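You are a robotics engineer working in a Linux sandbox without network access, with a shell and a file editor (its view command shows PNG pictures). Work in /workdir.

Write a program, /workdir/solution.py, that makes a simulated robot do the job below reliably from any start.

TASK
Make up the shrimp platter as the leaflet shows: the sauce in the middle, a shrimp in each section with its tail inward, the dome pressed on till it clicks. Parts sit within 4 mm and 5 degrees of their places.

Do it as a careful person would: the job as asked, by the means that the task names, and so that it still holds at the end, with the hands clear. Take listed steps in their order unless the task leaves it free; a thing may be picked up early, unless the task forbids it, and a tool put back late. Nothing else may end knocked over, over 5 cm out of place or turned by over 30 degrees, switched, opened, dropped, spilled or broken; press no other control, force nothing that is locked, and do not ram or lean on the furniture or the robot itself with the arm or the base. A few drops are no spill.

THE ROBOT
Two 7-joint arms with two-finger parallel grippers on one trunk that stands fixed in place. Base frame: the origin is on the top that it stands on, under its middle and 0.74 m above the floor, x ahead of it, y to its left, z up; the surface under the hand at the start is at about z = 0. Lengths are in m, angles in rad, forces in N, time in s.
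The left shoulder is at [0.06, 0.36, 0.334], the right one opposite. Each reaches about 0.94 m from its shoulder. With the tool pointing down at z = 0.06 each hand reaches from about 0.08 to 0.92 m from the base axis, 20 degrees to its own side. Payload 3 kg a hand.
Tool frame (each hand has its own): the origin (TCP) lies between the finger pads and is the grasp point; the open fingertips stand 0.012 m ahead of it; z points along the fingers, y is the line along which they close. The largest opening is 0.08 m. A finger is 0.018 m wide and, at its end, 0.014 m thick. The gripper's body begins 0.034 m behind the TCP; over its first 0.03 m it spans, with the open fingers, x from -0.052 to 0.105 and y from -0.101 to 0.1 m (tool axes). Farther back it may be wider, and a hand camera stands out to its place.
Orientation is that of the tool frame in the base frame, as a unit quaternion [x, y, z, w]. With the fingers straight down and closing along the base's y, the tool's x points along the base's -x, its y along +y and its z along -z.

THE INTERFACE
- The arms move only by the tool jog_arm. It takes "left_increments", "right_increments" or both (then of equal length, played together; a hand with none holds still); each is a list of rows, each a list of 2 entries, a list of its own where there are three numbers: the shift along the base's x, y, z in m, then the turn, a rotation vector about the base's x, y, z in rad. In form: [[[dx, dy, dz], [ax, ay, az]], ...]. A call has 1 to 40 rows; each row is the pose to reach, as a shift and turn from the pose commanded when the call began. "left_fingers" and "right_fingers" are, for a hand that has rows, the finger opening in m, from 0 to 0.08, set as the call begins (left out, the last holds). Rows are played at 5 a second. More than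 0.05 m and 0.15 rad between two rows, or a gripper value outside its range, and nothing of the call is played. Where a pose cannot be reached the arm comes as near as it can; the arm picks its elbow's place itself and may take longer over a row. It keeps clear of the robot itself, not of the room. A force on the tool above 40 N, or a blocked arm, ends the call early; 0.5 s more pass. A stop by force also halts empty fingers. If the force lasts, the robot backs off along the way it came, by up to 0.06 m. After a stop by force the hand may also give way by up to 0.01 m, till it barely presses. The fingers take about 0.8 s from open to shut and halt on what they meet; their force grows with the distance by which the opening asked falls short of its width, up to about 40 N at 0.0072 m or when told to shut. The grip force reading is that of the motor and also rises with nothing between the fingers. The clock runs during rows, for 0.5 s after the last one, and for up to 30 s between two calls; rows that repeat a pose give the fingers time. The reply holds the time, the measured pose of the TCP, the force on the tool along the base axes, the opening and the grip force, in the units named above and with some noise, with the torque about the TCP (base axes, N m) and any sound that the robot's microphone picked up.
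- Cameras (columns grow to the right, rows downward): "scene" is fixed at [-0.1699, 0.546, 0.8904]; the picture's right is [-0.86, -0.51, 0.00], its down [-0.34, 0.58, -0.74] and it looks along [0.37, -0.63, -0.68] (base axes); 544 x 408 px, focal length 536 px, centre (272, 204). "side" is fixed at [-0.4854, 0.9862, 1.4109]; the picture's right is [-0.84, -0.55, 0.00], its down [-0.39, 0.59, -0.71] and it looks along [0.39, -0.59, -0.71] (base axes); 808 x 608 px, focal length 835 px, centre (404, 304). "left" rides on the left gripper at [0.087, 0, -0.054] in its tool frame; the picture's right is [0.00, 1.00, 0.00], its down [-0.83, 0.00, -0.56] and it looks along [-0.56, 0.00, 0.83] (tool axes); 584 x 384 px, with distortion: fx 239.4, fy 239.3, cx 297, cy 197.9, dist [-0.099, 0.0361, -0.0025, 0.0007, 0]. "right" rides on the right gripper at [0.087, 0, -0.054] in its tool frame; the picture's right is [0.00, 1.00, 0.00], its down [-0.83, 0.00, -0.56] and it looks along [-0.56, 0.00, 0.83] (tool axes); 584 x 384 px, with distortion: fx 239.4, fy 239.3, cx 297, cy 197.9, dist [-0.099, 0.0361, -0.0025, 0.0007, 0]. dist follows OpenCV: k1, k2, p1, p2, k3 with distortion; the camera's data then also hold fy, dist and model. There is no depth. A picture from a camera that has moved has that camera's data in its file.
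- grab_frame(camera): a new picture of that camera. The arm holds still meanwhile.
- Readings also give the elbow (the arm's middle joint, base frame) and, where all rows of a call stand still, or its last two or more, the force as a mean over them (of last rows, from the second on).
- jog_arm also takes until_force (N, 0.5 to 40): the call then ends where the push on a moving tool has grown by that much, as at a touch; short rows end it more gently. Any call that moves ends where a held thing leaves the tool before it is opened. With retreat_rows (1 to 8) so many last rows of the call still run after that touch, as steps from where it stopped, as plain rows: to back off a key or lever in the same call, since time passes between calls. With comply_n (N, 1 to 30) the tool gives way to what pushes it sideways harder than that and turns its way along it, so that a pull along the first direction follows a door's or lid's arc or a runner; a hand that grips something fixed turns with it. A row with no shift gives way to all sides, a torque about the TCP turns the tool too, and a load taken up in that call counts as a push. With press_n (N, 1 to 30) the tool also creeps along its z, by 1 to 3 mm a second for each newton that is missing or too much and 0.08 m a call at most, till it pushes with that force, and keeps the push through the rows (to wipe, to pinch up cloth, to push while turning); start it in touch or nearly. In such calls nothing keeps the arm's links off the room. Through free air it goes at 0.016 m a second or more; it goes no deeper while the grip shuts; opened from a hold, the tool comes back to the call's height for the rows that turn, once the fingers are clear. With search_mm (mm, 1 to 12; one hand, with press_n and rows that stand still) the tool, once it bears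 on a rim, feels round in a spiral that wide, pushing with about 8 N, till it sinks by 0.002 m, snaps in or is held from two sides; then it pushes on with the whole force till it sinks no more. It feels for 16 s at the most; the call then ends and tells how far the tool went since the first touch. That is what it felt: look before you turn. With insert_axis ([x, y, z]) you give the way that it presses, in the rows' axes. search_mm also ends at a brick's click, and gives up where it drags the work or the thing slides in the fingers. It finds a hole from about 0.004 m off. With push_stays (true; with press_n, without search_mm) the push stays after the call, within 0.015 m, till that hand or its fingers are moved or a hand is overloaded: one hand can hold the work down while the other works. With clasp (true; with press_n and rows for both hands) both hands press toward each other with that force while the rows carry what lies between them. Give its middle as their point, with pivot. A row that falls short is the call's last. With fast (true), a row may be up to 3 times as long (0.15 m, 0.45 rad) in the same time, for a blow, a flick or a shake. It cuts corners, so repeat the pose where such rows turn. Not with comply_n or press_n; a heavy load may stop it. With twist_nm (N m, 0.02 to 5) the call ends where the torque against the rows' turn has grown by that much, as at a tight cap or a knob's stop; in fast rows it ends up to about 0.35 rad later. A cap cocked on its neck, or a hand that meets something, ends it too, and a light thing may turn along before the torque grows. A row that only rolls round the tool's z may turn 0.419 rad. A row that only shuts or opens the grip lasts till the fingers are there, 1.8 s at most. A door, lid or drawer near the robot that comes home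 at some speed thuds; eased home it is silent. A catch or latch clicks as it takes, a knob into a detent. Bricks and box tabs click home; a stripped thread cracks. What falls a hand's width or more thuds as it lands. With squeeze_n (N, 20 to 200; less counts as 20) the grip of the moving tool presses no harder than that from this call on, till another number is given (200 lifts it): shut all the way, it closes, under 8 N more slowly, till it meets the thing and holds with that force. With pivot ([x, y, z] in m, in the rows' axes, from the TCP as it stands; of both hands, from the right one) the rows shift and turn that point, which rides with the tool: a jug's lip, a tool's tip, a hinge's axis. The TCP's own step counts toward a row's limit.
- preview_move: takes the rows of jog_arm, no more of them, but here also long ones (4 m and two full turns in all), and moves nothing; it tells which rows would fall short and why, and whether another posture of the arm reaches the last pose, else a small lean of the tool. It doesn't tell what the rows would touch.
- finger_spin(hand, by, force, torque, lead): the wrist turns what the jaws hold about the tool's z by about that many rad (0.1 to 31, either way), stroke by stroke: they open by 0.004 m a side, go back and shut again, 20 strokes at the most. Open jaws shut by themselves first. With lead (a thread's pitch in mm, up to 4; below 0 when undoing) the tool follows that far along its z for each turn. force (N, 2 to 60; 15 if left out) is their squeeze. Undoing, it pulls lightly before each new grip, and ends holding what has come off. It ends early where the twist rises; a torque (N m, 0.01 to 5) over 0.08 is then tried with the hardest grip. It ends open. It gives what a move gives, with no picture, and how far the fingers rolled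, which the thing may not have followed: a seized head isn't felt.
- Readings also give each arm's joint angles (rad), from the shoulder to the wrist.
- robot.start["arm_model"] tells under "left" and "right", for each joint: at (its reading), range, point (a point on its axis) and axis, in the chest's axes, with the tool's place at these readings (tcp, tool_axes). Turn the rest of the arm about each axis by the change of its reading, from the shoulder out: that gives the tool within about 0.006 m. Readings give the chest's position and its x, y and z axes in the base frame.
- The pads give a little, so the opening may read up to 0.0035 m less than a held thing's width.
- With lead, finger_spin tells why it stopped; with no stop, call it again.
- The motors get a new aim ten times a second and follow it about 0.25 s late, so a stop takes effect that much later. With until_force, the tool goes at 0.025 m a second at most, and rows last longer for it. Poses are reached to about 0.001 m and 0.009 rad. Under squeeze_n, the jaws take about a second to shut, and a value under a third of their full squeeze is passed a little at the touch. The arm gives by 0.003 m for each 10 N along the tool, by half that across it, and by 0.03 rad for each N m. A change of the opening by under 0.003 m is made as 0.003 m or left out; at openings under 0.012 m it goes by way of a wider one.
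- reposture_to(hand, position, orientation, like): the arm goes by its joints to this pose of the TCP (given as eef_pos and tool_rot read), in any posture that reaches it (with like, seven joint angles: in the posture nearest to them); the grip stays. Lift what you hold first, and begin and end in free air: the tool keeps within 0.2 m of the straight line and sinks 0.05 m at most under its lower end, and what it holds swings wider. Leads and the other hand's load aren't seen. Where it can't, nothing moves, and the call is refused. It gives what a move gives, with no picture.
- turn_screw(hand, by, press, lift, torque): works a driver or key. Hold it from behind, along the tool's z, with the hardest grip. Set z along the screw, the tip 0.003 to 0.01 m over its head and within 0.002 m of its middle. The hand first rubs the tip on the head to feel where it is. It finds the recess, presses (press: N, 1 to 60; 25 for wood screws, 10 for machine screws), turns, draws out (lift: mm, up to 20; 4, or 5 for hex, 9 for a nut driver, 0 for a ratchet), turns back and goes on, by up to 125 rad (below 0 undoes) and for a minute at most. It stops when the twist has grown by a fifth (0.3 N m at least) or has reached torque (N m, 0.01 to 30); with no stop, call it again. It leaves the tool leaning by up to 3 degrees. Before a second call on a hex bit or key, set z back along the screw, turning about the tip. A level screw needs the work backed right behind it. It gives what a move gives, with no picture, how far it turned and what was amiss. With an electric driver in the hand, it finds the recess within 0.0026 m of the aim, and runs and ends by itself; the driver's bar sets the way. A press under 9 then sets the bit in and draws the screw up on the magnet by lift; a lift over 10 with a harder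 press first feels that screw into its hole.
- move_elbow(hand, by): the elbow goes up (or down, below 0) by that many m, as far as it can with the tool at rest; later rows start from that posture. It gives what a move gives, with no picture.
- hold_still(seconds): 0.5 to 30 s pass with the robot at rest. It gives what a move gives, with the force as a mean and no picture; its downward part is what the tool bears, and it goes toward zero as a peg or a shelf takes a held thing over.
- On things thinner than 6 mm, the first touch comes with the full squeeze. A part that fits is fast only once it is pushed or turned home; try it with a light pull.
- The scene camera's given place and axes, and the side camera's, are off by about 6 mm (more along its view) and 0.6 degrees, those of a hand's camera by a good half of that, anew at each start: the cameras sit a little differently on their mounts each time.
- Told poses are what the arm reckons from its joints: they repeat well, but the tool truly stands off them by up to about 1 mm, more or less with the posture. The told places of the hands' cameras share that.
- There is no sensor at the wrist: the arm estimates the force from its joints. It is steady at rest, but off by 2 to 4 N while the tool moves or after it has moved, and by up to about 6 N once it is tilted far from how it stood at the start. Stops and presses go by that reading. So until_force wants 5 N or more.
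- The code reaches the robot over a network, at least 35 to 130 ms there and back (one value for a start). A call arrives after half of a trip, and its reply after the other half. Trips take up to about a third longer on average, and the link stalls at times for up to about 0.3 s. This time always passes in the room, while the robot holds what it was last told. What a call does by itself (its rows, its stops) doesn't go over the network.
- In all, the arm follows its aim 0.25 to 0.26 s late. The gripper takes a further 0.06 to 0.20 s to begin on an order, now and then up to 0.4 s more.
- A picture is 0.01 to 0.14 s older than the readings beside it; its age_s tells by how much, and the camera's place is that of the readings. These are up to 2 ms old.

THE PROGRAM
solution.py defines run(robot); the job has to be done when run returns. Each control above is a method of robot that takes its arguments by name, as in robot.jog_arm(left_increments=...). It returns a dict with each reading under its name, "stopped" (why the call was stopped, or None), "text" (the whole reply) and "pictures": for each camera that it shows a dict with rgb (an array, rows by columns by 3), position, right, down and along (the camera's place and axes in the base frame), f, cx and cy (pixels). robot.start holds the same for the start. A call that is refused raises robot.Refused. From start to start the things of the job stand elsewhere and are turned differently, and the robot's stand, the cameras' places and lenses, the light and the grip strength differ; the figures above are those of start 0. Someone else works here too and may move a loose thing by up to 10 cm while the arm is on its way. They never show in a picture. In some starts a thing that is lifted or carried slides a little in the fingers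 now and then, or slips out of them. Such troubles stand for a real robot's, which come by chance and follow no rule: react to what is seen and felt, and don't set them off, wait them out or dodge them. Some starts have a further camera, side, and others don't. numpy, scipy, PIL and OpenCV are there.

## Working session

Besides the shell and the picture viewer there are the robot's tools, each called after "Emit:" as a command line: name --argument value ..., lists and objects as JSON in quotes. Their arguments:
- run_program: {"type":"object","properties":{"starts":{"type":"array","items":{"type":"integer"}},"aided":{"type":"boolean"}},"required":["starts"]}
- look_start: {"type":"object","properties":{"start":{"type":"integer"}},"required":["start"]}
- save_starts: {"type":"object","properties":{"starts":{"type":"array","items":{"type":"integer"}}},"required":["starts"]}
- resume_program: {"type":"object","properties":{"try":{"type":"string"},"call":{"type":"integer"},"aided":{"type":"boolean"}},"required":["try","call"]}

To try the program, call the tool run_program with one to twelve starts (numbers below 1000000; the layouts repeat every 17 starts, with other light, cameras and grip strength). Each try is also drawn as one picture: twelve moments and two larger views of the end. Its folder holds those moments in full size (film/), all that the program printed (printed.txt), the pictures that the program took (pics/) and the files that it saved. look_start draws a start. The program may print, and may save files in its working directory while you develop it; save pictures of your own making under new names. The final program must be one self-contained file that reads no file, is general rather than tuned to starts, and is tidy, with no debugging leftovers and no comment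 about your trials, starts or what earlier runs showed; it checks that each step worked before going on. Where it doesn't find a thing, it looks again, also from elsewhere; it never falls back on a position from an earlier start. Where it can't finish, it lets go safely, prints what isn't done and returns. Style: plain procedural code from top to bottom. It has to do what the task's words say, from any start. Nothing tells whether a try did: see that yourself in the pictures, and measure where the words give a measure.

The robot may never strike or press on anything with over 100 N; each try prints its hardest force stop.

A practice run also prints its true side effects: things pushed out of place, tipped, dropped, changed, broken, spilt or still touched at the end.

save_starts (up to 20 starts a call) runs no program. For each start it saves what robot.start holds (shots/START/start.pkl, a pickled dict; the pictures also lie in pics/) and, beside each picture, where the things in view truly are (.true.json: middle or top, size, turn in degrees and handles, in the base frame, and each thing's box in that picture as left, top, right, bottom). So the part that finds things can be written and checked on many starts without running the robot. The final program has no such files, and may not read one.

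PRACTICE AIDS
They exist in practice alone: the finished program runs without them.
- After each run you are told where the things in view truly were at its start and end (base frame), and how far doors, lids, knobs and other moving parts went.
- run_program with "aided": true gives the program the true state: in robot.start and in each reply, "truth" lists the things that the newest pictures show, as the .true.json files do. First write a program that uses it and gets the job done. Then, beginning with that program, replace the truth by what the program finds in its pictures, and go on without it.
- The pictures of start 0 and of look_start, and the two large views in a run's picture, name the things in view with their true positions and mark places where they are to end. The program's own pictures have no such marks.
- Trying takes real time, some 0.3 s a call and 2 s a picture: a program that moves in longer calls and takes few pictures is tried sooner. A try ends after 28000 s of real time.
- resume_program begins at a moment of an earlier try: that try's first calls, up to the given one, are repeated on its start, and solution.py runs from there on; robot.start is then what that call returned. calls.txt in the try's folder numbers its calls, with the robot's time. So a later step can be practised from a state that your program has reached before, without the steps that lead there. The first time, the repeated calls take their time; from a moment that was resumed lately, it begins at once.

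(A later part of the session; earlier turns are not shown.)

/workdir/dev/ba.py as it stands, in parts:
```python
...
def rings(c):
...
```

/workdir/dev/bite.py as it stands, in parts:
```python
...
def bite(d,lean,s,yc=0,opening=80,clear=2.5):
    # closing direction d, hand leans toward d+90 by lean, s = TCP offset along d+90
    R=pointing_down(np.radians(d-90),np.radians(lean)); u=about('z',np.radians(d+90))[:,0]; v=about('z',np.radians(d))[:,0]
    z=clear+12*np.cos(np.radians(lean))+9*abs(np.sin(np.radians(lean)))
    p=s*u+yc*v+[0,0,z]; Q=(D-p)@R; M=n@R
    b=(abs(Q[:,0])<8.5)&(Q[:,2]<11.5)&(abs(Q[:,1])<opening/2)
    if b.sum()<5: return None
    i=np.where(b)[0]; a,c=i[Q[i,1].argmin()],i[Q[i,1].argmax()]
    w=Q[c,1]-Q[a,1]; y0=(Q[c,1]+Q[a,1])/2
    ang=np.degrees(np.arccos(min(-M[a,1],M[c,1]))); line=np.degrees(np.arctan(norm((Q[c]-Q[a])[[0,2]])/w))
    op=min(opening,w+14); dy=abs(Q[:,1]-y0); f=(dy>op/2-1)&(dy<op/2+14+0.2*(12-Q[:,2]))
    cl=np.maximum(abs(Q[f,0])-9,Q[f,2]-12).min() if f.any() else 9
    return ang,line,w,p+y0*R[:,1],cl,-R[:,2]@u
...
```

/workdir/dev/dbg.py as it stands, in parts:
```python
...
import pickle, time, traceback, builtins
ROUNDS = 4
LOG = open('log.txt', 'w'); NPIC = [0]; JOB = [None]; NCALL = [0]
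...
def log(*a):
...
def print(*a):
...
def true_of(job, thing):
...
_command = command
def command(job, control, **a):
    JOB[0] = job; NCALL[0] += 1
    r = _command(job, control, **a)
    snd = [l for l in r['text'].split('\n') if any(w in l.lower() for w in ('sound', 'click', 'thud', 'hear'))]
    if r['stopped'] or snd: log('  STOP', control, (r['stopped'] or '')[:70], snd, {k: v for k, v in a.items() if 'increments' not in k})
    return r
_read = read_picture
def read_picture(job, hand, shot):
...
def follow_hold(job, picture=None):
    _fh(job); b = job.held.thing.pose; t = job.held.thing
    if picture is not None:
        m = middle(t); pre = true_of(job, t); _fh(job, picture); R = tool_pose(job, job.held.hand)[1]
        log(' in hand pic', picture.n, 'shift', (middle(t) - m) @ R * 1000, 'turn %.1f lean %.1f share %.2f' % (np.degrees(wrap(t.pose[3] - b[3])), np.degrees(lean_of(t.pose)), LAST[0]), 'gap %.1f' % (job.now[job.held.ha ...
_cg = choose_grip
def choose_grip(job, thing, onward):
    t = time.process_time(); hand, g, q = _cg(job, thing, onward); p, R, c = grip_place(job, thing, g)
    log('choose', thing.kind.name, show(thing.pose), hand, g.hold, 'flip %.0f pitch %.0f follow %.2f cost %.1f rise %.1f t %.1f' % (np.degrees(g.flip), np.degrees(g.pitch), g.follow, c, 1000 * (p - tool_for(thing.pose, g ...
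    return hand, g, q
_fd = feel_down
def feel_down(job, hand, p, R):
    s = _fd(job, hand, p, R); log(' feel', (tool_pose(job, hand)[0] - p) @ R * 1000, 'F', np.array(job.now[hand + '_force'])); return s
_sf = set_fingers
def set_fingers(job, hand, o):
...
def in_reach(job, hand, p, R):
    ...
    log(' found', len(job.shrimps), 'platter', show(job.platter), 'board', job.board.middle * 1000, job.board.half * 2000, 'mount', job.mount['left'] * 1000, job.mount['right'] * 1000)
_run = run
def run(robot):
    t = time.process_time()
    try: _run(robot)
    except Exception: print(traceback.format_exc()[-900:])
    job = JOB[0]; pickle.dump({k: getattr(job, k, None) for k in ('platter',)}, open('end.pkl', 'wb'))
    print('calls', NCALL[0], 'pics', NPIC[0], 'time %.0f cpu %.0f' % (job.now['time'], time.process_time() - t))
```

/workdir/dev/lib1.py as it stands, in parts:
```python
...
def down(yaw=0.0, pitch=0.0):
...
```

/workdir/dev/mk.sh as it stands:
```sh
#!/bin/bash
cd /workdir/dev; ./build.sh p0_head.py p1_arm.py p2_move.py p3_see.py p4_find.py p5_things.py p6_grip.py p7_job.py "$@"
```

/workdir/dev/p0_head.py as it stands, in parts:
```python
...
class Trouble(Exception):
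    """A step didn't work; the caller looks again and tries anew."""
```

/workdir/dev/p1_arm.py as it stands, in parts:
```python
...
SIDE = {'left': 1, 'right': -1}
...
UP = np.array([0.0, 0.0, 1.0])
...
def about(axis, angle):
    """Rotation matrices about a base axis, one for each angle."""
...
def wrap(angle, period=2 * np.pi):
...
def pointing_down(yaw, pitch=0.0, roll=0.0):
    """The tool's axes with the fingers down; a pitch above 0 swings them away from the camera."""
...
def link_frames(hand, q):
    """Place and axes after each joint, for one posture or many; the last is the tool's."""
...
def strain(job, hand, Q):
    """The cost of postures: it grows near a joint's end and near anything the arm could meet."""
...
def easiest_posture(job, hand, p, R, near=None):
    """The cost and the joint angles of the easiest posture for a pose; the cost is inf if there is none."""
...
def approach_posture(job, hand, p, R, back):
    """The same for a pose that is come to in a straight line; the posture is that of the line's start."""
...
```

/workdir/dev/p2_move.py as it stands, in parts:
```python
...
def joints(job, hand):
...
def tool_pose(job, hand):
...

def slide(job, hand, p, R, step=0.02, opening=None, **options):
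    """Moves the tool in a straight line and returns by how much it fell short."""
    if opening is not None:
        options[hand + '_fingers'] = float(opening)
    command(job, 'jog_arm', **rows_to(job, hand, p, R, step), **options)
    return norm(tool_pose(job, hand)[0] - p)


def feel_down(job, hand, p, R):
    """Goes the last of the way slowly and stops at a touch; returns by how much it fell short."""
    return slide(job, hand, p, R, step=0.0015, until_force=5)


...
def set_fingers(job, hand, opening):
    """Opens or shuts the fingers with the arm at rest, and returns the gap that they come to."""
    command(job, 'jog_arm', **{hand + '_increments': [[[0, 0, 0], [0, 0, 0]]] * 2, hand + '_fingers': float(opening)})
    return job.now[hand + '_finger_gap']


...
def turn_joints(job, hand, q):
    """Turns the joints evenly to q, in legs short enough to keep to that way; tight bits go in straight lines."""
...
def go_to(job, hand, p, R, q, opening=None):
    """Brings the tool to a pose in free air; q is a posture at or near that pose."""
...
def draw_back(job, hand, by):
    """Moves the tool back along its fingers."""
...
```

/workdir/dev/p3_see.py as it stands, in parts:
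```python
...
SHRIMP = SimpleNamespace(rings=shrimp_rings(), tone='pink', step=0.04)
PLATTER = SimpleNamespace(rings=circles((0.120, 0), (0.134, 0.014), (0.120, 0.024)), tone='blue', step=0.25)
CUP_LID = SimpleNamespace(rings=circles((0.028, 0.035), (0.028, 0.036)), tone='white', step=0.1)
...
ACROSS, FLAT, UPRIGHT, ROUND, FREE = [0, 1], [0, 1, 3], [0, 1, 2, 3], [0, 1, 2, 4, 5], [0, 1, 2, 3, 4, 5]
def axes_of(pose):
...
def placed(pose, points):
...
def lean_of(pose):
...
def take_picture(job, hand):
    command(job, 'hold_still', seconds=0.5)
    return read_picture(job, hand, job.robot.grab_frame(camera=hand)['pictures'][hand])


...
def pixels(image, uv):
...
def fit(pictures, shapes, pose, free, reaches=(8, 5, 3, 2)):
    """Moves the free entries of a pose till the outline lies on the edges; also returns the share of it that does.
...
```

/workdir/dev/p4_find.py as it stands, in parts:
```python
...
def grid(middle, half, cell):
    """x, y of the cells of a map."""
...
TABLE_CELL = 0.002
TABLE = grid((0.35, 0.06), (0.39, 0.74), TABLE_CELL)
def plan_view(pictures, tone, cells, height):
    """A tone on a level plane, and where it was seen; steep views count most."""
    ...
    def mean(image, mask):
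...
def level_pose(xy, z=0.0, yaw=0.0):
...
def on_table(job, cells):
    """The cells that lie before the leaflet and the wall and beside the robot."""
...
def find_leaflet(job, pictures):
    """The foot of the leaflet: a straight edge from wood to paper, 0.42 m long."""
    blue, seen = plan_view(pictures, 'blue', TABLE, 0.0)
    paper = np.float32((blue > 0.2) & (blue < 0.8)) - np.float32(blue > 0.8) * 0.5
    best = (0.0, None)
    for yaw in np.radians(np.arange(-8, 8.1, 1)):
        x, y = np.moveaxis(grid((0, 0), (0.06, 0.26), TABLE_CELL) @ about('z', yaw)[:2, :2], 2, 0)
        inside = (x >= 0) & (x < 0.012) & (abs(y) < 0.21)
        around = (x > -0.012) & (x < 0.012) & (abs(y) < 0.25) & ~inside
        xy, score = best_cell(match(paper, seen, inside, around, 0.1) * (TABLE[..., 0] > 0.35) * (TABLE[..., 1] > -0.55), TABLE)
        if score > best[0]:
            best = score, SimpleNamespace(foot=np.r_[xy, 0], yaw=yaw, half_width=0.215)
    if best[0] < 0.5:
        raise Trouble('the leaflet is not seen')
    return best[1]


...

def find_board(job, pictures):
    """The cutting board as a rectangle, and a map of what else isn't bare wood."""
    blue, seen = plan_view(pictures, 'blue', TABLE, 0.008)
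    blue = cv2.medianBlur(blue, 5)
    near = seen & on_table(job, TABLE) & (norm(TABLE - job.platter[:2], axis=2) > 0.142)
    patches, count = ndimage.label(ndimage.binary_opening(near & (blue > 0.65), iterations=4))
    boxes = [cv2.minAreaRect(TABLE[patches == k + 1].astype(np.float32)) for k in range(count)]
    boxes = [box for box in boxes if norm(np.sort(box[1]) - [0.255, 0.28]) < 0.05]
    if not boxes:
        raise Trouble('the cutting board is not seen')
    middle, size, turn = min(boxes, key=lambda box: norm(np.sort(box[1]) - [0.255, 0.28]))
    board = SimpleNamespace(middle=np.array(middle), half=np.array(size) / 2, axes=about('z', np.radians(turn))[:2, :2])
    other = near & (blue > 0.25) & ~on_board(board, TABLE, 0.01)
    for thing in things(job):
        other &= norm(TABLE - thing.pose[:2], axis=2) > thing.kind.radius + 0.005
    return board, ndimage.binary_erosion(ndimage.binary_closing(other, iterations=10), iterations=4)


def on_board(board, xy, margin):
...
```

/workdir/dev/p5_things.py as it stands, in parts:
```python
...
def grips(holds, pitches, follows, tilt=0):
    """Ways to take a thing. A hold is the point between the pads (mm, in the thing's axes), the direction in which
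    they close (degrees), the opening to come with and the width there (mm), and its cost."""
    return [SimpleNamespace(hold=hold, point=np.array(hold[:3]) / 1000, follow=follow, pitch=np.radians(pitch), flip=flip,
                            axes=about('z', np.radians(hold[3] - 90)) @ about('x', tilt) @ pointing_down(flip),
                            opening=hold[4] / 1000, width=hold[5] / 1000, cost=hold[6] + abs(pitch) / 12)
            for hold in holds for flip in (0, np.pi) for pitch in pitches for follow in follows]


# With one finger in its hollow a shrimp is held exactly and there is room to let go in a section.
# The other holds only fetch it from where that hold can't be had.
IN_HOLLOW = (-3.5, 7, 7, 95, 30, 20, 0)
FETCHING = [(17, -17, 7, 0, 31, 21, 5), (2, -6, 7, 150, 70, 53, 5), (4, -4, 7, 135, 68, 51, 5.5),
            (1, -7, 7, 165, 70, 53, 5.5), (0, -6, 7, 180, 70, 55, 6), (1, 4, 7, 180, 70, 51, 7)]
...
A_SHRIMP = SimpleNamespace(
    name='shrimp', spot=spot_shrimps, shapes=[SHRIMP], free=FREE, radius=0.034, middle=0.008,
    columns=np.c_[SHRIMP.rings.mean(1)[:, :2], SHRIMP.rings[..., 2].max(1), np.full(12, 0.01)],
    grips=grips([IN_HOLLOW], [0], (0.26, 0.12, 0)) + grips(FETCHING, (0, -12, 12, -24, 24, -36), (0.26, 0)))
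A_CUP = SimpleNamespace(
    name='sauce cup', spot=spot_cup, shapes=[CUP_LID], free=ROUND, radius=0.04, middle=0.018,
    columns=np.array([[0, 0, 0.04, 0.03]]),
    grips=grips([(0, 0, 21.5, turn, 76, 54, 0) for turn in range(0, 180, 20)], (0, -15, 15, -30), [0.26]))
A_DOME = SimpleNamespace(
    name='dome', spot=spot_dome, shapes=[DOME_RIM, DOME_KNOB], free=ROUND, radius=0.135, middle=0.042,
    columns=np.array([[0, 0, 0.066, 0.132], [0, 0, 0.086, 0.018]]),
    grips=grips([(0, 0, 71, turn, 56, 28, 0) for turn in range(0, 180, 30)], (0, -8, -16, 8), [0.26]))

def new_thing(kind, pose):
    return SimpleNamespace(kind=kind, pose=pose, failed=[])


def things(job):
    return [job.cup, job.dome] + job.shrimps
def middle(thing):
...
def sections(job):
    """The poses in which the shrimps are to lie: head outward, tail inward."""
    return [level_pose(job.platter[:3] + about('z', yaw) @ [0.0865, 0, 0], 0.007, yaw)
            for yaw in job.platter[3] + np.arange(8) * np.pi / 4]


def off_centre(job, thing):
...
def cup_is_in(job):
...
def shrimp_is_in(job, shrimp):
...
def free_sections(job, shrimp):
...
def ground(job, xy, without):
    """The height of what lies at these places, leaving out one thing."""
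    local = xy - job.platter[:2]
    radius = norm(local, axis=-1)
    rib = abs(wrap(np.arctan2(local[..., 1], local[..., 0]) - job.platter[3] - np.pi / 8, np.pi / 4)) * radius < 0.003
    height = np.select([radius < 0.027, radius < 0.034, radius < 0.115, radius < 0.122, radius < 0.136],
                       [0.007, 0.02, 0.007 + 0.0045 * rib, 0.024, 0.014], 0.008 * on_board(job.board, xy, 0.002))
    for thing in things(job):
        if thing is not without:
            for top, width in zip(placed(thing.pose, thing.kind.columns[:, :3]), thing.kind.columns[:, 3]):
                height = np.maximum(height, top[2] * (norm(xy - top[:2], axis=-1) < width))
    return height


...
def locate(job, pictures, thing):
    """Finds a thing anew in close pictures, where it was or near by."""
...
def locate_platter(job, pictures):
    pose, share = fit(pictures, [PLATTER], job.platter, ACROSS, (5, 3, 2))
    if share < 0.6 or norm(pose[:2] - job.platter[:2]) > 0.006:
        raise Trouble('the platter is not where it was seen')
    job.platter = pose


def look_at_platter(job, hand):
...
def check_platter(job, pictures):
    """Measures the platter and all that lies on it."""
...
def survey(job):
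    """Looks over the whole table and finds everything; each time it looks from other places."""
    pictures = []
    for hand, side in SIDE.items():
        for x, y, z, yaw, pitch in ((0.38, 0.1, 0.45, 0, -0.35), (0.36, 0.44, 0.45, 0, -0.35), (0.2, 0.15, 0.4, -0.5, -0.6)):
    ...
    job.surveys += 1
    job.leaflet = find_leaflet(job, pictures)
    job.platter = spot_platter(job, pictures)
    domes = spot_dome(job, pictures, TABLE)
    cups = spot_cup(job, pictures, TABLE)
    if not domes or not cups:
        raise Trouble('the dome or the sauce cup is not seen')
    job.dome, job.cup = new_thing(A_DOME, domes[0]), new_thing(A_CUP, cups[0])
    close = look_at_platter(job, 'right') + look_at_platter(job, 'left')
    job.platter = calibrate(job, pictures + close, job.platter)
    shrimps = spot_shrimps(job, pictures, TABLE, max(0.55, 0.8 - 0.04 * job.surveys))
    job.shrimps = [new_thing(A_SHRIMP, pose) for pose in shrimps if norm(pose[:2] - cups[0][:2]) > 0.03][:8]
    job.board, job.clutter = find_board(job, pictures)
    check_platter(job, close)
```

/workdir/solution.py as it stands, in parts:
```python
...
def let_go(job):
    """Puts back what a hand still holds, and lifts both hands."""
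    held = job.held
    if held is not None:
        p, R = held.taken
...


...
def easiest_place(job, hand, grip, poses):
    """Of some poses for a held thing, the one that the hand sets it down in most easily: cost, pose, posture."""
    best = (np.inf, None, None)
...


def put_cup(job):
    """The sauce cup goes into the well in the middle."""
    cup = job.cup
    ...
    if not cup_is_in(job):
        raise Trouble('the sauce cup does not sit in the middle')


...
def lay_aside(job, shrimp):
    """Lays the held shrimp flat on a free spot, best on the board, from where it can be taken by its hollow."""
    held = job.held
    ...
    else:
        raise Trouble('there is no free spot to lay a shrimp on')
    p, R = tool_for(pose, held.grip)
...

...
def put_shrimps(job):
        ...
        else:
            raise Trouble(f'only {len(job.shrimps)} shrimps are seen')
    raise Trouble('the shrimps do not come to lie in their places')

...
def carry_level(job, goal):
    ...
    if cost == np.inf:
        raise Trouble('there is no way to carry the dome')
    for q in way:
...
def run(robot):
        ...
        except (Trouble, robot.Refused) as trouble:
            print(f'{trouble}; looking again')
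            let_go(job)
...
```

```bash
cd /workdir/dev; python - <<'EOF'
def sub(f,*pairs):
    s=open(f).read()
    for a,b in zip(pairs[::2],pairs[1::2]):
        assert s.count(a)==1,(f,a,s.count(a))
        s=s.replace(a,b)
    open(f,'w').write(s)
sub('p3_see.py',"tone='blue', step=0.25)","tone='blue', step=0.15)")
sub('p2_move.py','''    """Goes the last of the way slowly and stops at a touch; returns by how much it fell short."""
    return slide(job, hand, p, R, step=0.0015, until_force=5)
''','''    """Goes the last of the way slowly and eases off at a touch; returns by how much it fell short."""
    short = slide(job, hand, p, R, step=0.0015, until_force=5)
    if job.now['stopped']:
        command(job, 'jog_arm', **{hand + '_increments': [[[0, 0, 0.0005], [0, 0, 0]]]})
    return short
''','''    command(job, 'jog_arm', **{hand + '_increments': [[[0, 0, 0], [0, 0, 0]]] * 2, hand + '_fingers': float(opening)})
    return job.now[hand + '_finger_gap']
''','''    for _ in range(2):
        if not command(job, 'jog_arm', **still_rows(hand, 2), **{hand + '_fingers': float(opening)})['stopped']:
            break
    return job.now[hand + '_finger_gap']
''','''def slide(job, hand''','''def still_rows(hand, count):
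    return {hand + '_increments': [[[0, 0, 0], [0, 0, 0]]] * count}


def slide(job, hand''')
sub('p4_find.py','''    best = (0.0, None)
''','''    best = (0.5, None)
''','''    if best[0] < 0.5:
        raise Trouble('the leaflet is not seen')
    return best[1]
''','''    return best[1]
''','''    """The cutting board as a rectangle, and a map of what else isn't bare wood."""
    blue, seen = plan_view(pictures, 'blue', TABLE, 0.008)
    blue = cv2.medianBlur(blue, 5)
    near = seen & on_table(job, TABLE) & (norm(TABLE - job.platter[:2], axis=2) > 0.142)
    patches, count = ndimage.label(ndimage.binary_opening(near & (blue > 0.65), iterations=4))
''','''    """The cutting board, as a rectangle."""
    patches, count = ndimage.label(ndimage.binary_opening(bluer_than_wood(job, pictures, 0.65), iterations=4))
''','''        raise Trouble('the cutting board is not seen')
''','''        return None
''','''    board = SimpleNamespace(middle=np.array(middle), half=np.array(size) / 2, axes=about('z', np.radians(turn))[:2, :2])
    other = near & (blue > 0.25) & ~on_board(board, TABLE, 0.01)
''','''    return SimpleNamespace(middle=np.array(middle), half=np.array(size) / 2, axes=about('z', np.radians(turn))[:2, :2])


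def find_clutter(job, pictures):
    """A map of what stands on the table and isn't part of the job."""
    other = bluer_than_wood(job, pictures, 0.25) & ~on_board(job.board, TABLE, 0.01)
''','''    return board, ndimage.binary_erosion''','''    return ndimage.binary_erosion''',
'''def find_board(job, pictures):''','''def bluer_than_wood(job, pictures, by):
    blue, seen = plan_view(pictures, 'blue', TABLE, 0.008)
    off_platter = norm(TABLE - job.platter[:2], axis=2) > 0.142
    return (cv2.medianBlur(blue, 5) > by) & seen & on_table(job, TABLE) & off_platter


def find_board(job, pictures):''')
sub('p5_things.py','''    return [SimpleNamespace(hold=hold, point=np.array(hold[:3]) / 1000, follow=follow, pitch=np.radians(pitch), flip=flip,
                            axes=about('z', np.radians(hold[3] - 90)) @ about('x', tilt) @ pointing_down(flip),
                            opening=hold[4] / 1000, width=hold[5] / 1000, cost=hold[6] + abs(pitch) / 12)
''','''    return [SimpleNamespace(hold=hold, point=np.array(hold[:3]) / 1000, opening=hold[4] / 1000, width=hold[5] / 1000,
                            axes=about('z', np.radians(hold[3] - 90)) @ about('x', tilt) @ pointing_down(flip),
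                            flip=flip, pitch=np.radians(pitch), follow=follow, clearance=-0.001 if tilt else 0.002,
                            cost=hold[6] + abs(pitch) / 12)
''','''# The other holds only fetch it from where that hold can't be had.
IN_HOLLOW = (-3.5, 7, 7, 95, 30, 20, 0)
''','''# On the platter the hand tilts for that, so that the outer finger gets over the rib, and feels its way down.
# The other holds only fetch a shrimp from where that hold can't be had.
IN_HOLLOW = (-3.5, 7, 7, 95, 30, 20, 0)
OVER_RIB = (-3.5, 7, 7, 95, 27, 20, 1.5)
''','''    grips=grips([IN_HOLLOW], [0], (0.26, 0.12, 0)) + grips(FETCHING, (0, -12, 12, -24, 24, -36), (0.26, 0)))
''','''    grips=grips([IN_HOLLOW], (0, -8, 8), (0.26, 0.12, 0)) + grips([OVER_RIB], [0], [0.3], tilt=0.1)
    + grips(FETCHING, (0, -12, 12, -24, 24, -36), (0.26, 0)))
''',"turn, 76, 54, 0)","turn, 76, 55, 0)",
'''def new_thing(kind, pose):
    return SimpleNamespace(kind=kind, pose=pose, failed=[])


''','',
"about('z', yaw) @ [0.0865, 0, 0]","about('z', yaw) @ [0.0865, 0.002, 0]",
"0.007 + 0.0045 * rib","0.007 + 0.006 * rib",
'''    pose, share = fit(pictures, [PLATTER], job.platter, ACROSS, (5, 3, 2))
    if share < 0.6 or norm(pose[:2] - job.platter[:2]) > 0.006:
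        raise Trouble('the platter is not where it was seen')
    job.platter = pose
''','''    """Checks that the platter still stands where it did; only a clear view refines its place."""
    pose, share = fit(pictures, [PLATTER], job.platter, ACROSS, (5, 3, 2))
    if share < 0.45 or norm(pose[:2] - job.platter[:2]) > 0.006:
        raise Trouble('the platter is not where it was seen')
    if share > 0.85 or len(pictures) > 1:
        job.platter = pose
''','''    job.leaflet = find_leaflet(job, pictures)
''','''    job.leaflet = find_leaflet(job, pictures) or job.leaflet
''','''    if not domes or not cups:
        raise Trouble('the dome or the sauce cup is not seen')
    job.dome, job.cup = new_thing(A_DOME, domes[0]), new_thing(A_CUP, cups[0])
''','''    job.board = find_board(job, pictures) or job.board
    if not (domes and cups and job.board):
        raise Trouble('the dome, the sauce cup or the cutting board is not seen')
    job.dome, job.cup = SimpleNamespace(kind=A_DOME, pose=domes[0]), SimpleNamespace(kind=A_CUP, pose=cups[0])
''','''    job.shrimps = [new_thing(A_SHRIMP, pose) for pose in shrimps if norm(pose[:2] - cups[0][:2]) > 0.03][:8]
    job.board, job.clutter = find_board(job, pictures)
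''','''    job.shrimps = [SimpleNamespace(kind=A_SHRIMP, pose=pose) for pose in shrimps if norm((pose - cups[0])[:2]) > 0.03][:8]
    job.clutter = find_clutter(job, pictures)
''')
EOF
cat > p6_grip.py <<'EOF'
# ---------------------------------------------------------------- taking and setting down

def cluttered(job, xy):
    return pixels(job.clutter.astype(np.float32), ((xy - TABLE[0, 0]) / TABLE_CELL)[None, :, ::-1])[0] > 0.5


def hand_points(grip):
    """Points on the underside of the hand, in its axes: first those of the fingertips, then the others."""
    tips = [[x, s * y, 0.012] for s in (-1, 1) for x in np.linspace(-0.009, 0.009, 5)
            for y in np.linspace(grip.width / 2, grip.opening / 2 + 0.014, 7)]
    flanks = [[x, s * (grip.opening / 2 + out), z] for s in (-1, 1) for x in (-0.01, 0.01)
              for out, z in ((0.018, 0), (0.026, -0.012))]
    body = [[x, y, -0.034] for x in (-0.02, 0.02) for y in np.linspace(-0.1, 0.1, 11)]
    body += [[x, y, -0.037] for x in (-0.05, 0.06, 0.08, 0.1) for y in (-0.02, 0, 0.02)]
    return np.array(tips), np.array(flanks + body)


def tool_for(pose, grip):
    """The tool's pose for a grip on a thing at this pose; it follows the thing's lean, sideways only so far."""
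    axes = axes_of(pose) @ grip.axes
    roll = np.arctan(axes[2, 1] / axes[2, 2])
    axes = axes @ about('x', np.clip(roll, -grip.follow, grip.follow) - roll)
    return placed(pose, grip.point) - 0.0085 * axes[:, 2], axes @ about('y', -grip.pitch)


def rise_for(job, thing, points, clearance):
    """By how much points must be raised to clear all but one thing."""
    return max(0, (ground(job, points[:, :2], thing) + clearance - points[:, 2]).max())


def grip_place(job, thing, grip):
    """The tool's pose for a grip, raised off what lies under it, and what the grip costs there."""
    p, R = tool_for(thing.pose, grip)
    tips, body = (p + points @ R.T for points in hand_points(grip))
    rise = rise_for(job, thing, tips, grip.clearance)
    if rise > 0.008 or rise_for(job, thing, body, 0.003) > rise:
        return p, R, np.inf
    low = np.r_[tips, body][np.r_[tips, body][:, 2] < 0.038]
    askew = abs((R.T @ axes_of(thing.pose) @ grip.axes)[1, 2])
    cost = grip.cost + 600 * rise + 20 * (rise > 0.004) + 400 * askew * grip.width
    return p + rise * UP, R, cost + 4 * cluttered(job, np.r_[low[:, :2], [p[:2]]]).any()


def doubt(tried, hand, p, R):
    """A cost for a grip that is like those which were tried before."""
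    return sum(1 + 2 * (hand == hand0 and np.trace(R0.T @ R) > 2.99)
               for hand0, p0, R0 in tried if norm(p - p0) < 0.012 and abs(R[:, 1] @ R0[:, 1]) > 0.98)


def choose_grip(job, thing, onward, tried):
    """The easiest hand, grip and posture to take a thing with; onward tells what it costs to go on from there."""
    options = sorted(((*grip_place(job, thing, grip), grip) for grip in thing.kind.grips), key=lambda option: option[2])
    least, best = np.inf, None
    for p, R, cost, grip in options:
        if cost >= least:
            break
        for hand in SIDE:
            effort, q = approach_posture(job, hand, p, R, -0.07 * R[:, 2])
            total = cost + effort + doubt(tried, hand, p, R)
            if total < least:
                total += 0.1 * abs(q - joints(job, hand)).max() + onward(hand, grip, q)
                if total < least:
                    least, best = total, (hand, grip, q)
    if best is None:
        job.tried = tried + [(None, *options[0][:2])]
        raise Trouble(f'no hand can get at the {thing.kind.name}')
    return best


def shift_of(thing, earlier):
    columns = thing.kind.columns[:, :3]
    return norm(placed(thing.pose, columns) - placed(earlier, columns), axis=1).max()


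def come_over(job, thing, onward):
    """Brings a hand over a thing, till two looks in a row agree on how it lies."""
    tried, pictures, changed = job.tried, [], True
    for _ in range(8):
        if changed:
            hand, grip, q = choose_grip(job, thing, onward, tried)
        p, R, cost = grip_place(job, thing, grip)
        job.tried = tried + [(hand, p, R)]
        go_to(job, hand, p - (0.07 if changed else 0.045) * R[:, 2], R, q if changed else joints(job, hand), grip.opening)
        earlier, close = thing.pose, not changed
        pictures.append(take_picture(job, hand))
        locate(job, pictures[-1:], thing)
        if norm((thing.pose - earlier)[:2]) > 0.006:
            pictures = pictures[-1:]
        elif len(pictures) > 1 and lean_of(thing.pose) + lean_of(earlier) > 0:
            locate(job, pictures[-4:], thing)
        changed = (shift_of(thing, earlier) > 0.009 or norm((thing.pose - earlier)[4:]) > 0.1
                   or grip_place(job, thing, grip)[2] > cost + 2)
        if close and not changed and len(pictures) > 1:
            return hand, grip
    raise Trouble(f'the {thing.kind.name} does not lie still')


def pinch(job, hand, grip, squeeze):
    """Shuts the fingers by a little more than the thing lets them; returns the opening asked, or None if it's not there."""
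    for narrower in (0, 0.0031, 0.0062)[:3 if grip.hold in FETCHING else 1]:
        asked = grip.width - squeeze - narrower
        if set_fingers(job, hand, asked) - asked > 0.45 * squeeze:
            return asked
    return None


def take(job, thing, onward, squeeze):
    """Grips a thing where it lies."""
    for _ in range(4):
        hand, grip = come_over(job, thing, onward)
        p, R, _ = grip_place(job, thing, grip)
        if not in_reach(job, hand, p, R):
            continue
        slide(job, hand, p - 0.018 * R[:, 2], R, step=0.005, until_force=8)
        if not job.now['stopped'] and feel_down(job, hand, p, R) < 0.003:
            asked = pinch(job, hand, grip, squeeze)
            if asked:
                job.held = SimpleNamespace(thing=thing, hand=hand, grip=grip, asked=asked, taken=(p, R),
                                           gap=job.now[hand + '_finger_gap'], inside=(tool_pose(job, hand), thing.pose))
                return job.held
            set_fingers(job, hand, grip.opening)
        draw_back(job, hand, 0.05)
    raise Trouble(f'the {thing.kind.name} could not be gripped')


def follow_hold(job, picture=None):
    """Checks the hold and sets the held thing's pose from the tool's, and from a picture: it may have slid."""
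    held, kind = job.held, job.held.thing.kind
    if job.now[held.hand + '_finger_gap'] - held.asked < 0.3 * (held.gap - held.asked):
        job.held = None
        raise Trouble(f'the {kind.name} has slipped out of the fingers')
    (p0, R0), pose = held.inside
    p, R = tool_pose(job, held.hand)
    axes = R @ R0.T @ axes_of(pose)
    lean = np.cross(UP, axes[:, 2]) / np.sinc(np.arccos(min(axes[2, 2], 1)) / np.pi)
    level = Rotation.from_rotvec(-lean).as_matrix() @ axes
    pose = np.r_[p + R @ R0.T @ (pose[:3] - p0), np.arctan2(level[1, 0], level[0, 0]), lean[:2]]
    if picture is not None:
        seen, share = fit([picture], kind.shapes[:1], pose, kind.free, (16, 10, 6, 3, 2))
        pose = seen if share > 0.6 and kind is not A_SHRIMP else pose
    held.thing.pose, held.inside = pose, ((p, R), pose)


def lift(job):
    p, R = job.held.taken
    slide(job, job.held.hand, p + 0.012 * UP - 0.055 * R[:, 2], R, step=0.008)
    follow_hold(job)


def carry(job, p, R, q):
    go_to(job, job.held.hand, p, R, q)
    follow_hold(job)


def look_at_load(job):
    """Over the platter: sees how the held thing and the platter lie to each other."""
    picture = take_picture(job, job.held.hand)
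    follow_hold(job, picture)
    locate_platter(job, [picture])


def tool_to_place(job, place):
    """The tool's pose that brings the held thing to a place, or as low over it as the fingertips allow."""
    held = job.held
    p, R = tool_pose(job, held.hand)
    turn = axes_of(place) @ axes_of(held.thing.pose).T
    p, R = place[:3] + turn @ (p - held.thing.pose[:3]), turn @ R
    return p + rise_for(job, held.thing, p + hand_points(held.grip)[0] @ R.T, 0.001) * UP, R


def lower(job, p, R):
    """Lowers the held thing till it is at the pose or touches close over it."""
    hand = job.held.hand
    slide(job, hand, p + 0.015 * UP, R, step=0.006, until_force=8)
    for _ in range(2):
        follow_hold(job)
        if feel_down(job, hand, p, R) < 0.008:
            return follow_hold(job)
    raise Trouble(f'something is in the way of the {job.held.thing.kind.name}')


def release(job, opening):
    hand = job.held.hand
    set_fingers(job, hand, opening)
    job.held = None
    draw_back(job, hand, 0.06)
EOF
cat > p7_job.py <<'EOF'
# ---------------------------------------------------------------- the job

def easiest_place(job, hand, grip, poses):
    """Of some poses for a held thing, the one that the hand sets it down in most easily: cost, pose, posture."""
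    best = (np.inf, None, None)
    for pose in poses:
        p, R = tool_for(pose, grip)
        if not rise_for(job, job.held and job.held.thing, p + hand_points(grip)[1][8:] @ R.T, -0.002):
            cost, q = approach_posture(job, hand, p, R, 0.06 * UP)
            if cost < best[0]:
                best = cost, pose, q
    return best


def check_placed(job, hand, thing):
    picture = take_picture(job, hand)
    locate_platter(job, [picture])
    locate(job, [picture], thing)


def put_cup(job):
    """The sauce cup goes into the well in the middle."""
    cup = job.cup
    for _ in range(4):
        if cup_is_in(job):
            return
        wells = [level_pose(job.platter, 0.007, yaw) for yaw in np.arange(8) * np.pi / 4]
        held = take(job, cup, lambda hand, grip, q: easiest_place(job, hand, grip, wells[::2])[0], 0.004)
        lift(job)
        cost, well, q = easiest_place(job, held.hand, held.grip, wells)
        p, R = tool_for(well, held.grip)
        carry(job, p + 0.06 * UP, R, q)
        look_at_load(job)
        lower(job, *tool_to_place(job, level_pose(job.platter, 0.0065, cup.pose[3])))
        release(job, held.grip.opening)
        check_placed(job, held.hand, cup)
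    raise Trouble('the sauce cup does not sit in the middle')


def lay_in_section(job, place, q):
    held = job.held
    p, R = tool_for(place, held.grip)
    carry(job, p + 0.05 * UP, R, q)
    look_at_load(job)
    lower(job, *tool_to_place(job, min(sections(job), key=lambda section: norm((section - place)[:2]))))
    release(job, 0.026)
    check_placed(job, held.hand, held.thing)


def lay_aside(job):
    """Lays the held shrimp flat on a free spot, best on the board, from where it can be taken by its hollow."""
    held, shrimp = job.held, job.held.thing
    around = grid((0, 0), (0.05, 0.05), 0.01).reshape(-1, 2)
    spots = grid((0.32, 0), (0.1, 0.4), 0.02).reshape(-1, 2)
    heights = ground(job, spots[:, None] + around, shrimp)
    free = (np.ptp(heights, axis=1) == 0) & (heights[:, 0] < 0.01) & ~cluttered(job, spots)
    order = np.argsort(norm(spots - job.board.middle / 2 - [0.15, 0], axis=1) + 10 * ~free)
    for k in order[:free.sum():3]:
        poses = [level_pose(spots[k], heights[k, 0], yaw) for yaw in np.arange(8) * np.pi / 4]
        cost, pose, q = easiest_place(job, held.hand, held.grip, poses)
        if cost < 3:
            break
    else:
        raise Trouble('there is no free spot to lay a shrimp on')
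    p, R = tool_for(pose, held.grip)
    carry(job, p + 0.06 * UP, R, q)
    follow_hold(job, take_picture(job, held.hand))
    p, R = tool_pose(job, held.hand)
    lowest = np.r_[placed(shrimp.pose, SHRIMP.rings.reshape(-1, 3)), p + hand_points(held.grip)[0] @ R.T][:, 2].min()
    lower(job, p + (pose[2] + 0.001 - lowest) * UP, R)
    release(job, held.grip.opening)
    shrimp.pose = pose


def put_shrimp(job, shrimp):
    places, known = free_sections(job, shrimp), {}

    def best_section(hand, grip):
        key = hand, grip.hold, grip.flip, grip.pitch
        if key not in known:
            known[key] = easiest_place(job, hand, grip, [] if grip.hold in FETCHING else places)
        return known[key]
    held = take(job, shrimp, lambda hand, grip, q: min(best_section(hand, grip)[0], 4), 0.0035)
    lift(job)
    follow_hold(job, take_picture(job, held.hand))
    cost, place, q = best_section(held.hand, held.grip)
    up_in_hand = axes_of(shrimp.pose)[:, 2] @ tool_pose(job, held.hand)[1]
    if cost < np.inf and up_in_hand @ tool_for(place, held.grip)[1][2] > np.cos(0.14):
        lay_in_section(job, place, q)
    else:
        lay_aside(job)


def turn_of(job, shrimp):
    """Shrimps astray on the platter go first, then the others from the board's middle out, the stubborn ones last."""
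    tries = sum(norm(p[:2] - shrimp.pose[:2]) < 0.03 for _, p, _ in job.tried)
    return tries // 3, off_centre(job, shrimp) > 0.16, norm(shrimp.pose[:2] - job.board.middle)


def put_shrimps(job):
    """A shrimp goes into each section; then all of them and the cup are measured from several sides."""
    checked = True
    for _ in range(24):
        loose = [shrimp for shrimp in job.shrimps if not shrimp_is_in(job, shrimp)]
        if loose:
            put_shrimp(job, min(loose, key=lambda shrimp: turn_of(job, shrimp)))
            checked = False
        elif not checked:
            check_platter(job, look_at_platter(job, 'left') + look_at_platter(job, 'right'))
            put_cup(job)
            checked = True
        elif len(job.shrimps) == 8:
            return
        else:
            raise Trouble(f'only {len(job.shrimps)} shrimps are seen')
    raise Trouble('the shrimps do not come to lie in their places')


def level_way(job, hand, q, goal):
    """The cost and the postures of a way to a place, on which the tool turns only about the vertical.

    The way keeps the dome's rim above the sauce cup and curves round the nearer shoulder, clear of the arm's foot.
    """
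    p, R = link_frames(hand, q)[-1]
    pivot = min(map(shoulder, SIDE), key=lambda place: norm(place - (p + goal[:3]) / 2))
    first, last = (complex(*(end[:2] - pivot[:2])) for end in (p, goal))
    best = (np.inf, None)
    for turn in (0, -0.6, 0.6, -1.2, 1.2):
        way = [q]
        for part in np.linspace(0, 1, int(abs(last - first) / 0.06) + 2)[1:]:
            point = first * (last / first) ** part
            cost, posture = easiest_posture(job, hand, np.r_[pivot[:2] + [point.real, point.imag], 0.14],
                                            about('z', turn * part) @ R, way[-1])
            if cost == np.inf:
                break
            way.append(posture)
        else:
            cost = strain(job, hand, np.array(way)).mean() + 0.2 * norm(way[-1] - q)
            if cost < best[0]:
                best = cost, way[1:]
    return best


def carry_dome(job, goal):
    """Levels the lifted dome and carries it over a place."""
    held, dome = job.held, job.dome
    slide(job, held.hand, *tool_to_place(job, level_pose(dome.pose, 0.06, dome.pose[3])))
    follow_hold(job)
    cost, way = level_way(job, held.hand, joints(job, held.hand), goal)
    if cost == np.inf:
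        raise Trouble('there is no way to carry the dome')
    for q in way:
        turn_joints(job, held.hand, q)
        follow_hold(job)


def take_dome(job, goal):
    return take(job, job.dome, lambda hand, grip, q: level_way(job, hand, q, goal)[0], 0.008)


def put_dome_back(job):
    """The held dome goes back to where it stood on the table."""
    carry_dome(job, job.dome_place)
    lower(job, *tool_to_place(job, level_pose(job.dome_place, 0, job.dome.pose[3])))
    release(job, job.held.grip.opening)


def dome_sits(job, height):
    return off_centre(job, job.dome) < 0.004 and lean_of(job.dome.pose) < 0.04 and job.dome.pose[2] < height


def put_dome(job):
    """The dome goes on the platter and is pressed till it clicks."""
    dome = job.dome
    held = take_dome(job, job.platter)
    if not dome_sits(job, 0.022):
        lift(job)
        carry_dome(job, job.platter)
        look_at_load(job)
        lower(job, *tool_to_place(job, level_pose(job.platter, 0.014, dome.pose[3])))
    p, R = tool_pose(job, held.hand)
    for force in (26, 30):
        if not job.clicked:
            command(job, 'jog_arm', **still_rows(held.hand, 15), press_n=force, insert_axis=[0, 0, -1])
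            job.clicked = 'snap' in job.now.get('heard', '')
    slide(job, held.hand, p, R)
    release(job, held.grip.opening)
    check_placed(job, held.hand, dome)
    if not (job.clicked and dome_sits(job, 0.018)):
        raise Trouble('the dome has not clicked home')


def let_go(job):
    """Puts back what a hand still holds, and lifts both hands."""
    held = job.held
    if held is not None:
        p, R = held.taken
        try:
            command(job, 'hold_still', seconds=0.5)
            follow_hold(job)
            if held.thing is job.dome:
                put_dome_back(job)
            else:
                carry(job, p - 0.07 * R[:, 2], R, approach_posture(job, held.hand, p, R, -0.07 * R[:, 2])[1])
        except (Trouble, job.robot.Refused):
            p, R = tool_pose(job, held.hand)
            p[2] = 0.02
        if job.held is not None:
            feel_down(job, held.hand, p, R)
        set_fingers(job, held.hand, held.grip.opening)
        job.held = None
    for hand in SIDE:
        height = tool_pose(job, hand)[0][2]
        if height < 0.14:
            draw_back(job, hand, 0.15 - height)


def still_to_do(job):
    """What is missing under the dome."""
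    empty = 8 - sum(shrimp_is_in(job, shrimp) for shrimp in job.shrimps)
    return (['the sauce cup is not in the middle'] * (job.cup is None or not cup_is_in(job))
            + [f'{empty} of the sections lack a shrimp that lies right'] * (empty > 0))


def run(robot):
    job = SimpleNamespace(robot=robot, now=robot.start, random=np.random.default_rng(0), surveys=0, tried=[],
                          wood={}, mount={hand: np.zeros(6) for hand in SIDE}, held=None, clicked=False,
                          board=None, cup=None, shrimps=[], dome=None, dome_place=None,
                          leaflet=SimpleNamespace(foot=np.array([0.48, 0, 0]), yaw=0.0, half_width=1.0))
    for hand, side in SIDE.items():
        p, R = tool_pose(job, hand)
        slide(job, hand, np.array([0.42, side * max(0.25, side * p[1]), 0.4]), R, step=0.04)
    for _ in range(ROUNDS):
        try:
            survey(job)
            if job.dome_place is None:
                job.dome_place = job.dome.pose
            if still_to_do(job) and not job.clicked:
                if off_centre(job, job.dome) < 0.26:
                    take_dome(job, job.dome_place)
                    lift(job)
                    put_dome_back(job)
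                put_cup(job)
                put_shrimps(job)
            put_dome(job)
            print('The shrimp platter is made up and its dome has clicked home.')
            return
        except (Trouble, robot.Refused) as trouble:
            print(f'{trouble}; looking again')
            let_go(job)
    print('Not done:', '; '.join(still_to_do(job) + ['the dome is not pressed home']))
EOF
python - <<'EOF'
s=open('/workdir/dev/dbg.py').read()
s=s.replace("ROUNDS = 4","ROUNDS = 7")
s=s.replace("""    r = _command(job, control, **a)
""","""    try: r = _command(job, control, **a)
    except job.robot.Refused as e:
        NCALL[0] -= 1; log('  REFUSED', control, str(e)[:110], np.array(a.get('like', []))); raise
""")
s=s.replace("""    snd = [l for l in r['text'].split('\\n') if any(w in l.lower() for w in ('sound', 'click', 'thud', 'hear'))]
    if r['stopped'] or snd: log('  STOP', control, (r['stopped'] or '')[:70], snd, {k: v for k, v in a.items() if 'increments' not in k})
""","""    snd = r.get('heard', ''); st = r['stopped'] or ''
    if (st and 'as much as was asked' not in st) or snd or (st and a.get('until_force') != 5): log('  STOP', control, st[:80], repr(snd), {k: v for k, v in a.items() if 'increments' not in k and k not in ('position', 'orientation', 'like')})
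    if 'press_n' in a: log(' press z', [round(r[h + '_eef_pos'][2] * 1000, 1) for h in SIDE], [r[h + '_force'] for h in SIDE])
""")
s=s.replace("""def choose_grip(job, thing, onward):
    t = time.process_time(); hand, g, q = _cg(job, thing, onward);""","""def choose_grip(job, thing, onward, tried):
    t = time.process_time(); hand, g, q = _cg(job, thing, onward, tried);""")
s=s.replace("""    s = _fd(job, hand, p, R); log(' feel', (tool_pose(job, hand)[0] - p) @ R * 1000, 'F', np.array(job.now[hand + '_force'])); return s""","""    s = _fd(job, hand, p, R); log(' feel %.1f' % (s * 1000), (tool_pose(job, hand)[0] - p) @ R * 1000, 'z %.1f' % (tool_pose(job, hand)[0][2] * 1000), 'F', np.array(job.now[hand + '_force'])); return s
_sl = slide
def slide(job, hand, p, R, *a, **k):
    s = _sl(job, hand, p, R, *a, **k)
    if s > 0.005 and not job.now['stopped']: log('  SHORT %.1f' % (s * 1000), [l[:200] for l in job.now['text'].split('\\n') if ': [' not in l and len(l) > 40])
    return s""")
s=s.replace("""log(' in hand pic', picture.n, 'shift', (middle(t) - m) @ R * 1000, 'turn %.1f lean %.1f share %.2f' % (np.degrees(wrap(t.pose[3] - b[3])), np.degrees(lean_of(t.pose)), LAST[0]), 'gap %.1f' % (job.now[job.held.hand + '_finger_gap'] * 1000), '| before', pre, '| after', true_of(job, t))""","""log(' in hand pic', picture.n, t.kind.name, 'shift', (middle(t) - m) @ R * 1000, 'turn %.1f lean %.1f share %.2f' % (np.degrees(wrap(t.pose[3] - b[3])), np.degrees(lean_of(t.pose)), LAST[0]), 'gap %.1f' % (job.now[job.held.hand + '_finger_gap'] * 1000), '| before', pre, '| after', true_of(job, t) if (t.pose != b).any() else '')""")
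s=s.replace("""    job = JOB[0]; pickle""","""    job = JOB[0]
    if getattr(job, 'truth', None): verdict(job)
    pickle""")
s=s.replace("""_run = run""","""def verdict(job):
    T = job.truth; P = [o for o in T if 'blue shrimp' in o['name']]
    if not P: return
    c = np.array(P[0]['centre']); out = []
    for o in T:
        d = np.array(o['centre']) - c
        if 'cooked' in o['name']:
            a = np.radians(P[0]['yaw']) + np.round((np.arctan2(d[1], d[0]) - np.radians(P[0]['yaw'])) / (np.pi / 4)) * np.pi / 4
            e = (d @ about('z', a) - [0.0867, 0.002, 0.003]) * 1000
            out.append('%.1f/%d/%d' % (norm(e), wrap(o['yaw'] - np.degrees(a), 360), o['tilt']))
        elif 'cocktail' in o['name'] or 'dome' in o['name']: out.append('%s %.1f z%d' % (o['name'][-4:], norm(d[:2]) * 1000, o['centre'][2] * 1000))
    print('VERDICT', ' '.join(out))
_run = run""")
open('/workdir/dev/dbg.py','w').write(s)
EOF
./mk.sh dbg.py
```

```text
(no output)
```

Emit:
run_program --starts '[0,2]' --aided true

```text
start 0: the program ran to its end; ended at 971 s after 676 calls; force stops 0; side effects: none; picture: runs/017_start0/film.png
truly, at the start (base frame, m): blue shrimp platter middle [0.357, -0.011, 0.012], turned -91.0 degrees; cocktail sauce cup middle [0.48, -0.218, 0.026], turned -102.0 degrees; cooked shrimp middle [0.106, -0.104, 0.008], turned -106.0 degrees; cooked shrimp middle [0.131, -0.224, 0.008], turned 96.0 degrees; cooked shrimp middle [0.487, -0.483, 0.008], turned -26.0 degrees; cooked shrimp middle [0.412, -0.306, 0.016], turned 139.0 degrees; cooked shrimp middle [0.269, -0.211, 0.016], turned 107.0 degrees; cooked shrimp middle [0.265, -0.421, 0.016], turned -67.0 degrees; cooked shrimp middle [0.489, -0.302, 0.016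], turned 170.0 degrees; cooked shrimp middle [0.259, -0.327, 0.016], turned 15.0 degrees; clear platter dome middle [0.347, 0.299, 0.042], turned 86.0 degrees; shrimp platter leaflet middle [0.633, -0.394, 0.133], turned -90.0 degrees; chicken piece middle [0.367, -0.51, 0.02], turned -97.0 degrees; chicken piece middle [0.367, -0.571, 0.02], turned -70.0 degrees; celery piece middle [0.306, -0.51, 0.017], turned -75.0 degrees; tomato chunk middle [0.367, -0.632, 0.018], turned -97.0 degrees
truly, at the end (base frame, m): blue shrimp platter middle [0.357, -0.011, 0.012], turned -91.0 degrees; cocktail sauce cup middle [0.355, -0.013, 0.025], turned -56.0 degrees; cooked shrimp middle [0.357, -0.097, 0.015], turned -93.0 degrees; cooked shrimp middle [0.27, -0.01, 0.015], turned 178.0 degrees; cooked shrimp middle [0.356, 0.076, 0.015], turned 88.0 degrees; cooked shrimp middle [0.443, -0.01, 0.015], turned -1.0 degrees; cooked shrimp middle [0.295, 0.051, 0.015], turned 134.0 degrees; cooked shrimp middle [0.505, -0.265, 0.01], turned -70.0 degrees; cooked shrimp middle [0.418, 0.052, 0.015], turned 44.0 degrees; cooked shrimp middle [0.418, -0.071, 0.015], turned -47.0 degrees; clear platter dome middle [0.347, 0.299, 0.042], turned 86.0 degrees; shrimp platter leaflet middle [0.633, -0.394, 0.133], turned -90.0 degrees; blue cutting board middle [0.358, -0.31, 0.004], turned -90.0 degrees; chicken piece middle [0.367, -0.51, 0.02], turned -97.0 degrees; celery piece middle [0.306, -0.51, 0.017], turned -75.0 degrees; chicken piece middle [0.367, -0.571, 0.02], turned -70.0 degrees
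truly, parts that move: third window sash turns from 0 (shut) to 80 (open) degrees: 0 at the start, 0 to 0 on the way, 0 at the end
the arm is blocked; looking again
the arm is blocked; looking again
the shrimp has slipped out of the fingers; looking again
the shrimp is not where it was seen; looking again
the shrimp is not where it was seen; looking again
the shrimp is not where it was seen; looking again
the shrimp is not where it was seen; looking again
Not done: 1 of the sections lack a shrimp that lies right; the dome is not pressed home
VERDICT  cup 2.8 z25 0.9/-2/0 1.5/-1/0 0.6/-1/0 0.9/0/0 1.1/0/0 211.5/-24/154 1.3/0/0 1.2/-1/0 dome 310.2 z42
calls 657 pics 135 time 971 cpu 85

start 2: the program ran to its end; ended at 934 s after 650 calls; force stops 0; side effects: none; picture: runs/017_start2/film.png
truly, at the start (base frame, m): blue shrimp platter middle [0.375, 0.188, 0.012], turned 91.0 degrees; cocktail sauce cup middle [0.391, -0.205, 0.026], turned 53.0 degrees; cooked shrimp middle [0.133, -0.059, 0.012], turned 114.0 degrees; cooked shrimp middle [0.322, -0.299, 0.008], turned -177.0 degrees; cooked shrimp middle [0.137, -0.148, 0.013], turned 80.0 degrees; cooked shrimp middle [0.214, -0.205, 0.016], turned 99.0 degrees; cooked shrimp middle [0.289, -0.201, 0.016], turned 173.0 degrees; cooked shrimp middle [0.412, -0.322, 0.008], turned -177.0 degrees; cooked shrimp middle [0.211, -0.027, 0.016], turned 83.0 degrees; cooked shrimp middle [0.258, -0.118, 0.016], turned -140.0 degrees; clear platter dome middle [0.317, 0.508, 0.042], turned -21.0 degrees; shrimp platter leaflet middle [0.592, -0.265, 0.133], turned -90.0 degrees; blue cutting board middle [0.286, -0.138, 0.004], turned -90.0 degrees; chicken piece middle [0.317, -0.36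, 0.02], turned -97.0 degrees
truly, at the end (base frame, m): blue shrimp platter middle [0.376, 0.188, 0.012], turned 91.0 degrees; cocktail sauce cup middle [0.377, 0.19, 0.025], turned -127.0 degrees; cooked shrimp middle [0.379, 0.102, 0.015], turned -88.0 degrees; cooked shrimp middle [0.311, 0.245, 0.015], turned 135.0 degrees; cooked shrimp middle [0.37, 0.275, 0.015], turned 91.0 degrees; cooked shrimp middle [0.461, 0.192, 0.015], turned -1.0 degrees; cooked shrimp middle [0.439, 0.129, 0.015], turned -45.0 degrees; cooked shrimp middle [0.289, 0.184, 0.015], turned -178.0 degrees; cooked shrimp middle [0.317, 0.125, 0.015], turned -136.0 degrees; cooked shrimp middle [0.434, 0.252, 0.015], turned 46.0 degrees; clear platter dome middle [0.376, 0.188, 0.056], turned -90.0 degrees; blue cutting board middle [0.287, -0.139, 0.004], turned -90.0 degrees; sausage piece middle [0.195, -0.361, 0.02], turned -106.0 degrees; celery piece middle [0.256, -0.361, 0.017], turned -75.0 degrees; chicken piece middle [0.317, -0.361, 0.02], turned -97.0 degrees; sausage piece middle [0.195, -0.422, 0.02], turned -91.0 degrees
truly, parts that move: third window sash turns from 0 (shut) to 80 (open) degrees: 0 at the start, 0 to 0 on the way, 0 at the end
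the platter is not where it was seen; looking again
the platter is not seen; looking again
the platter is not seen; looking again
the platter is not seen; looking again
the platter is not seen; looking again
the platter is not seen; looking again
the platter is not seen; looking again
Not done: 1 of the sections lack a shrimp that lies right; the dome is not pressed home
VERDICT  cup 2.2 z25 0.8/1/0 2.2/-1/0 2.5/0/0 1.7/-2/0 0.8/-1/0 0.6/1/0 0.8/-2/0 0.8/0/0 dome 0.0 z56
calls 632 pics 128 time 934 cpu 43
```

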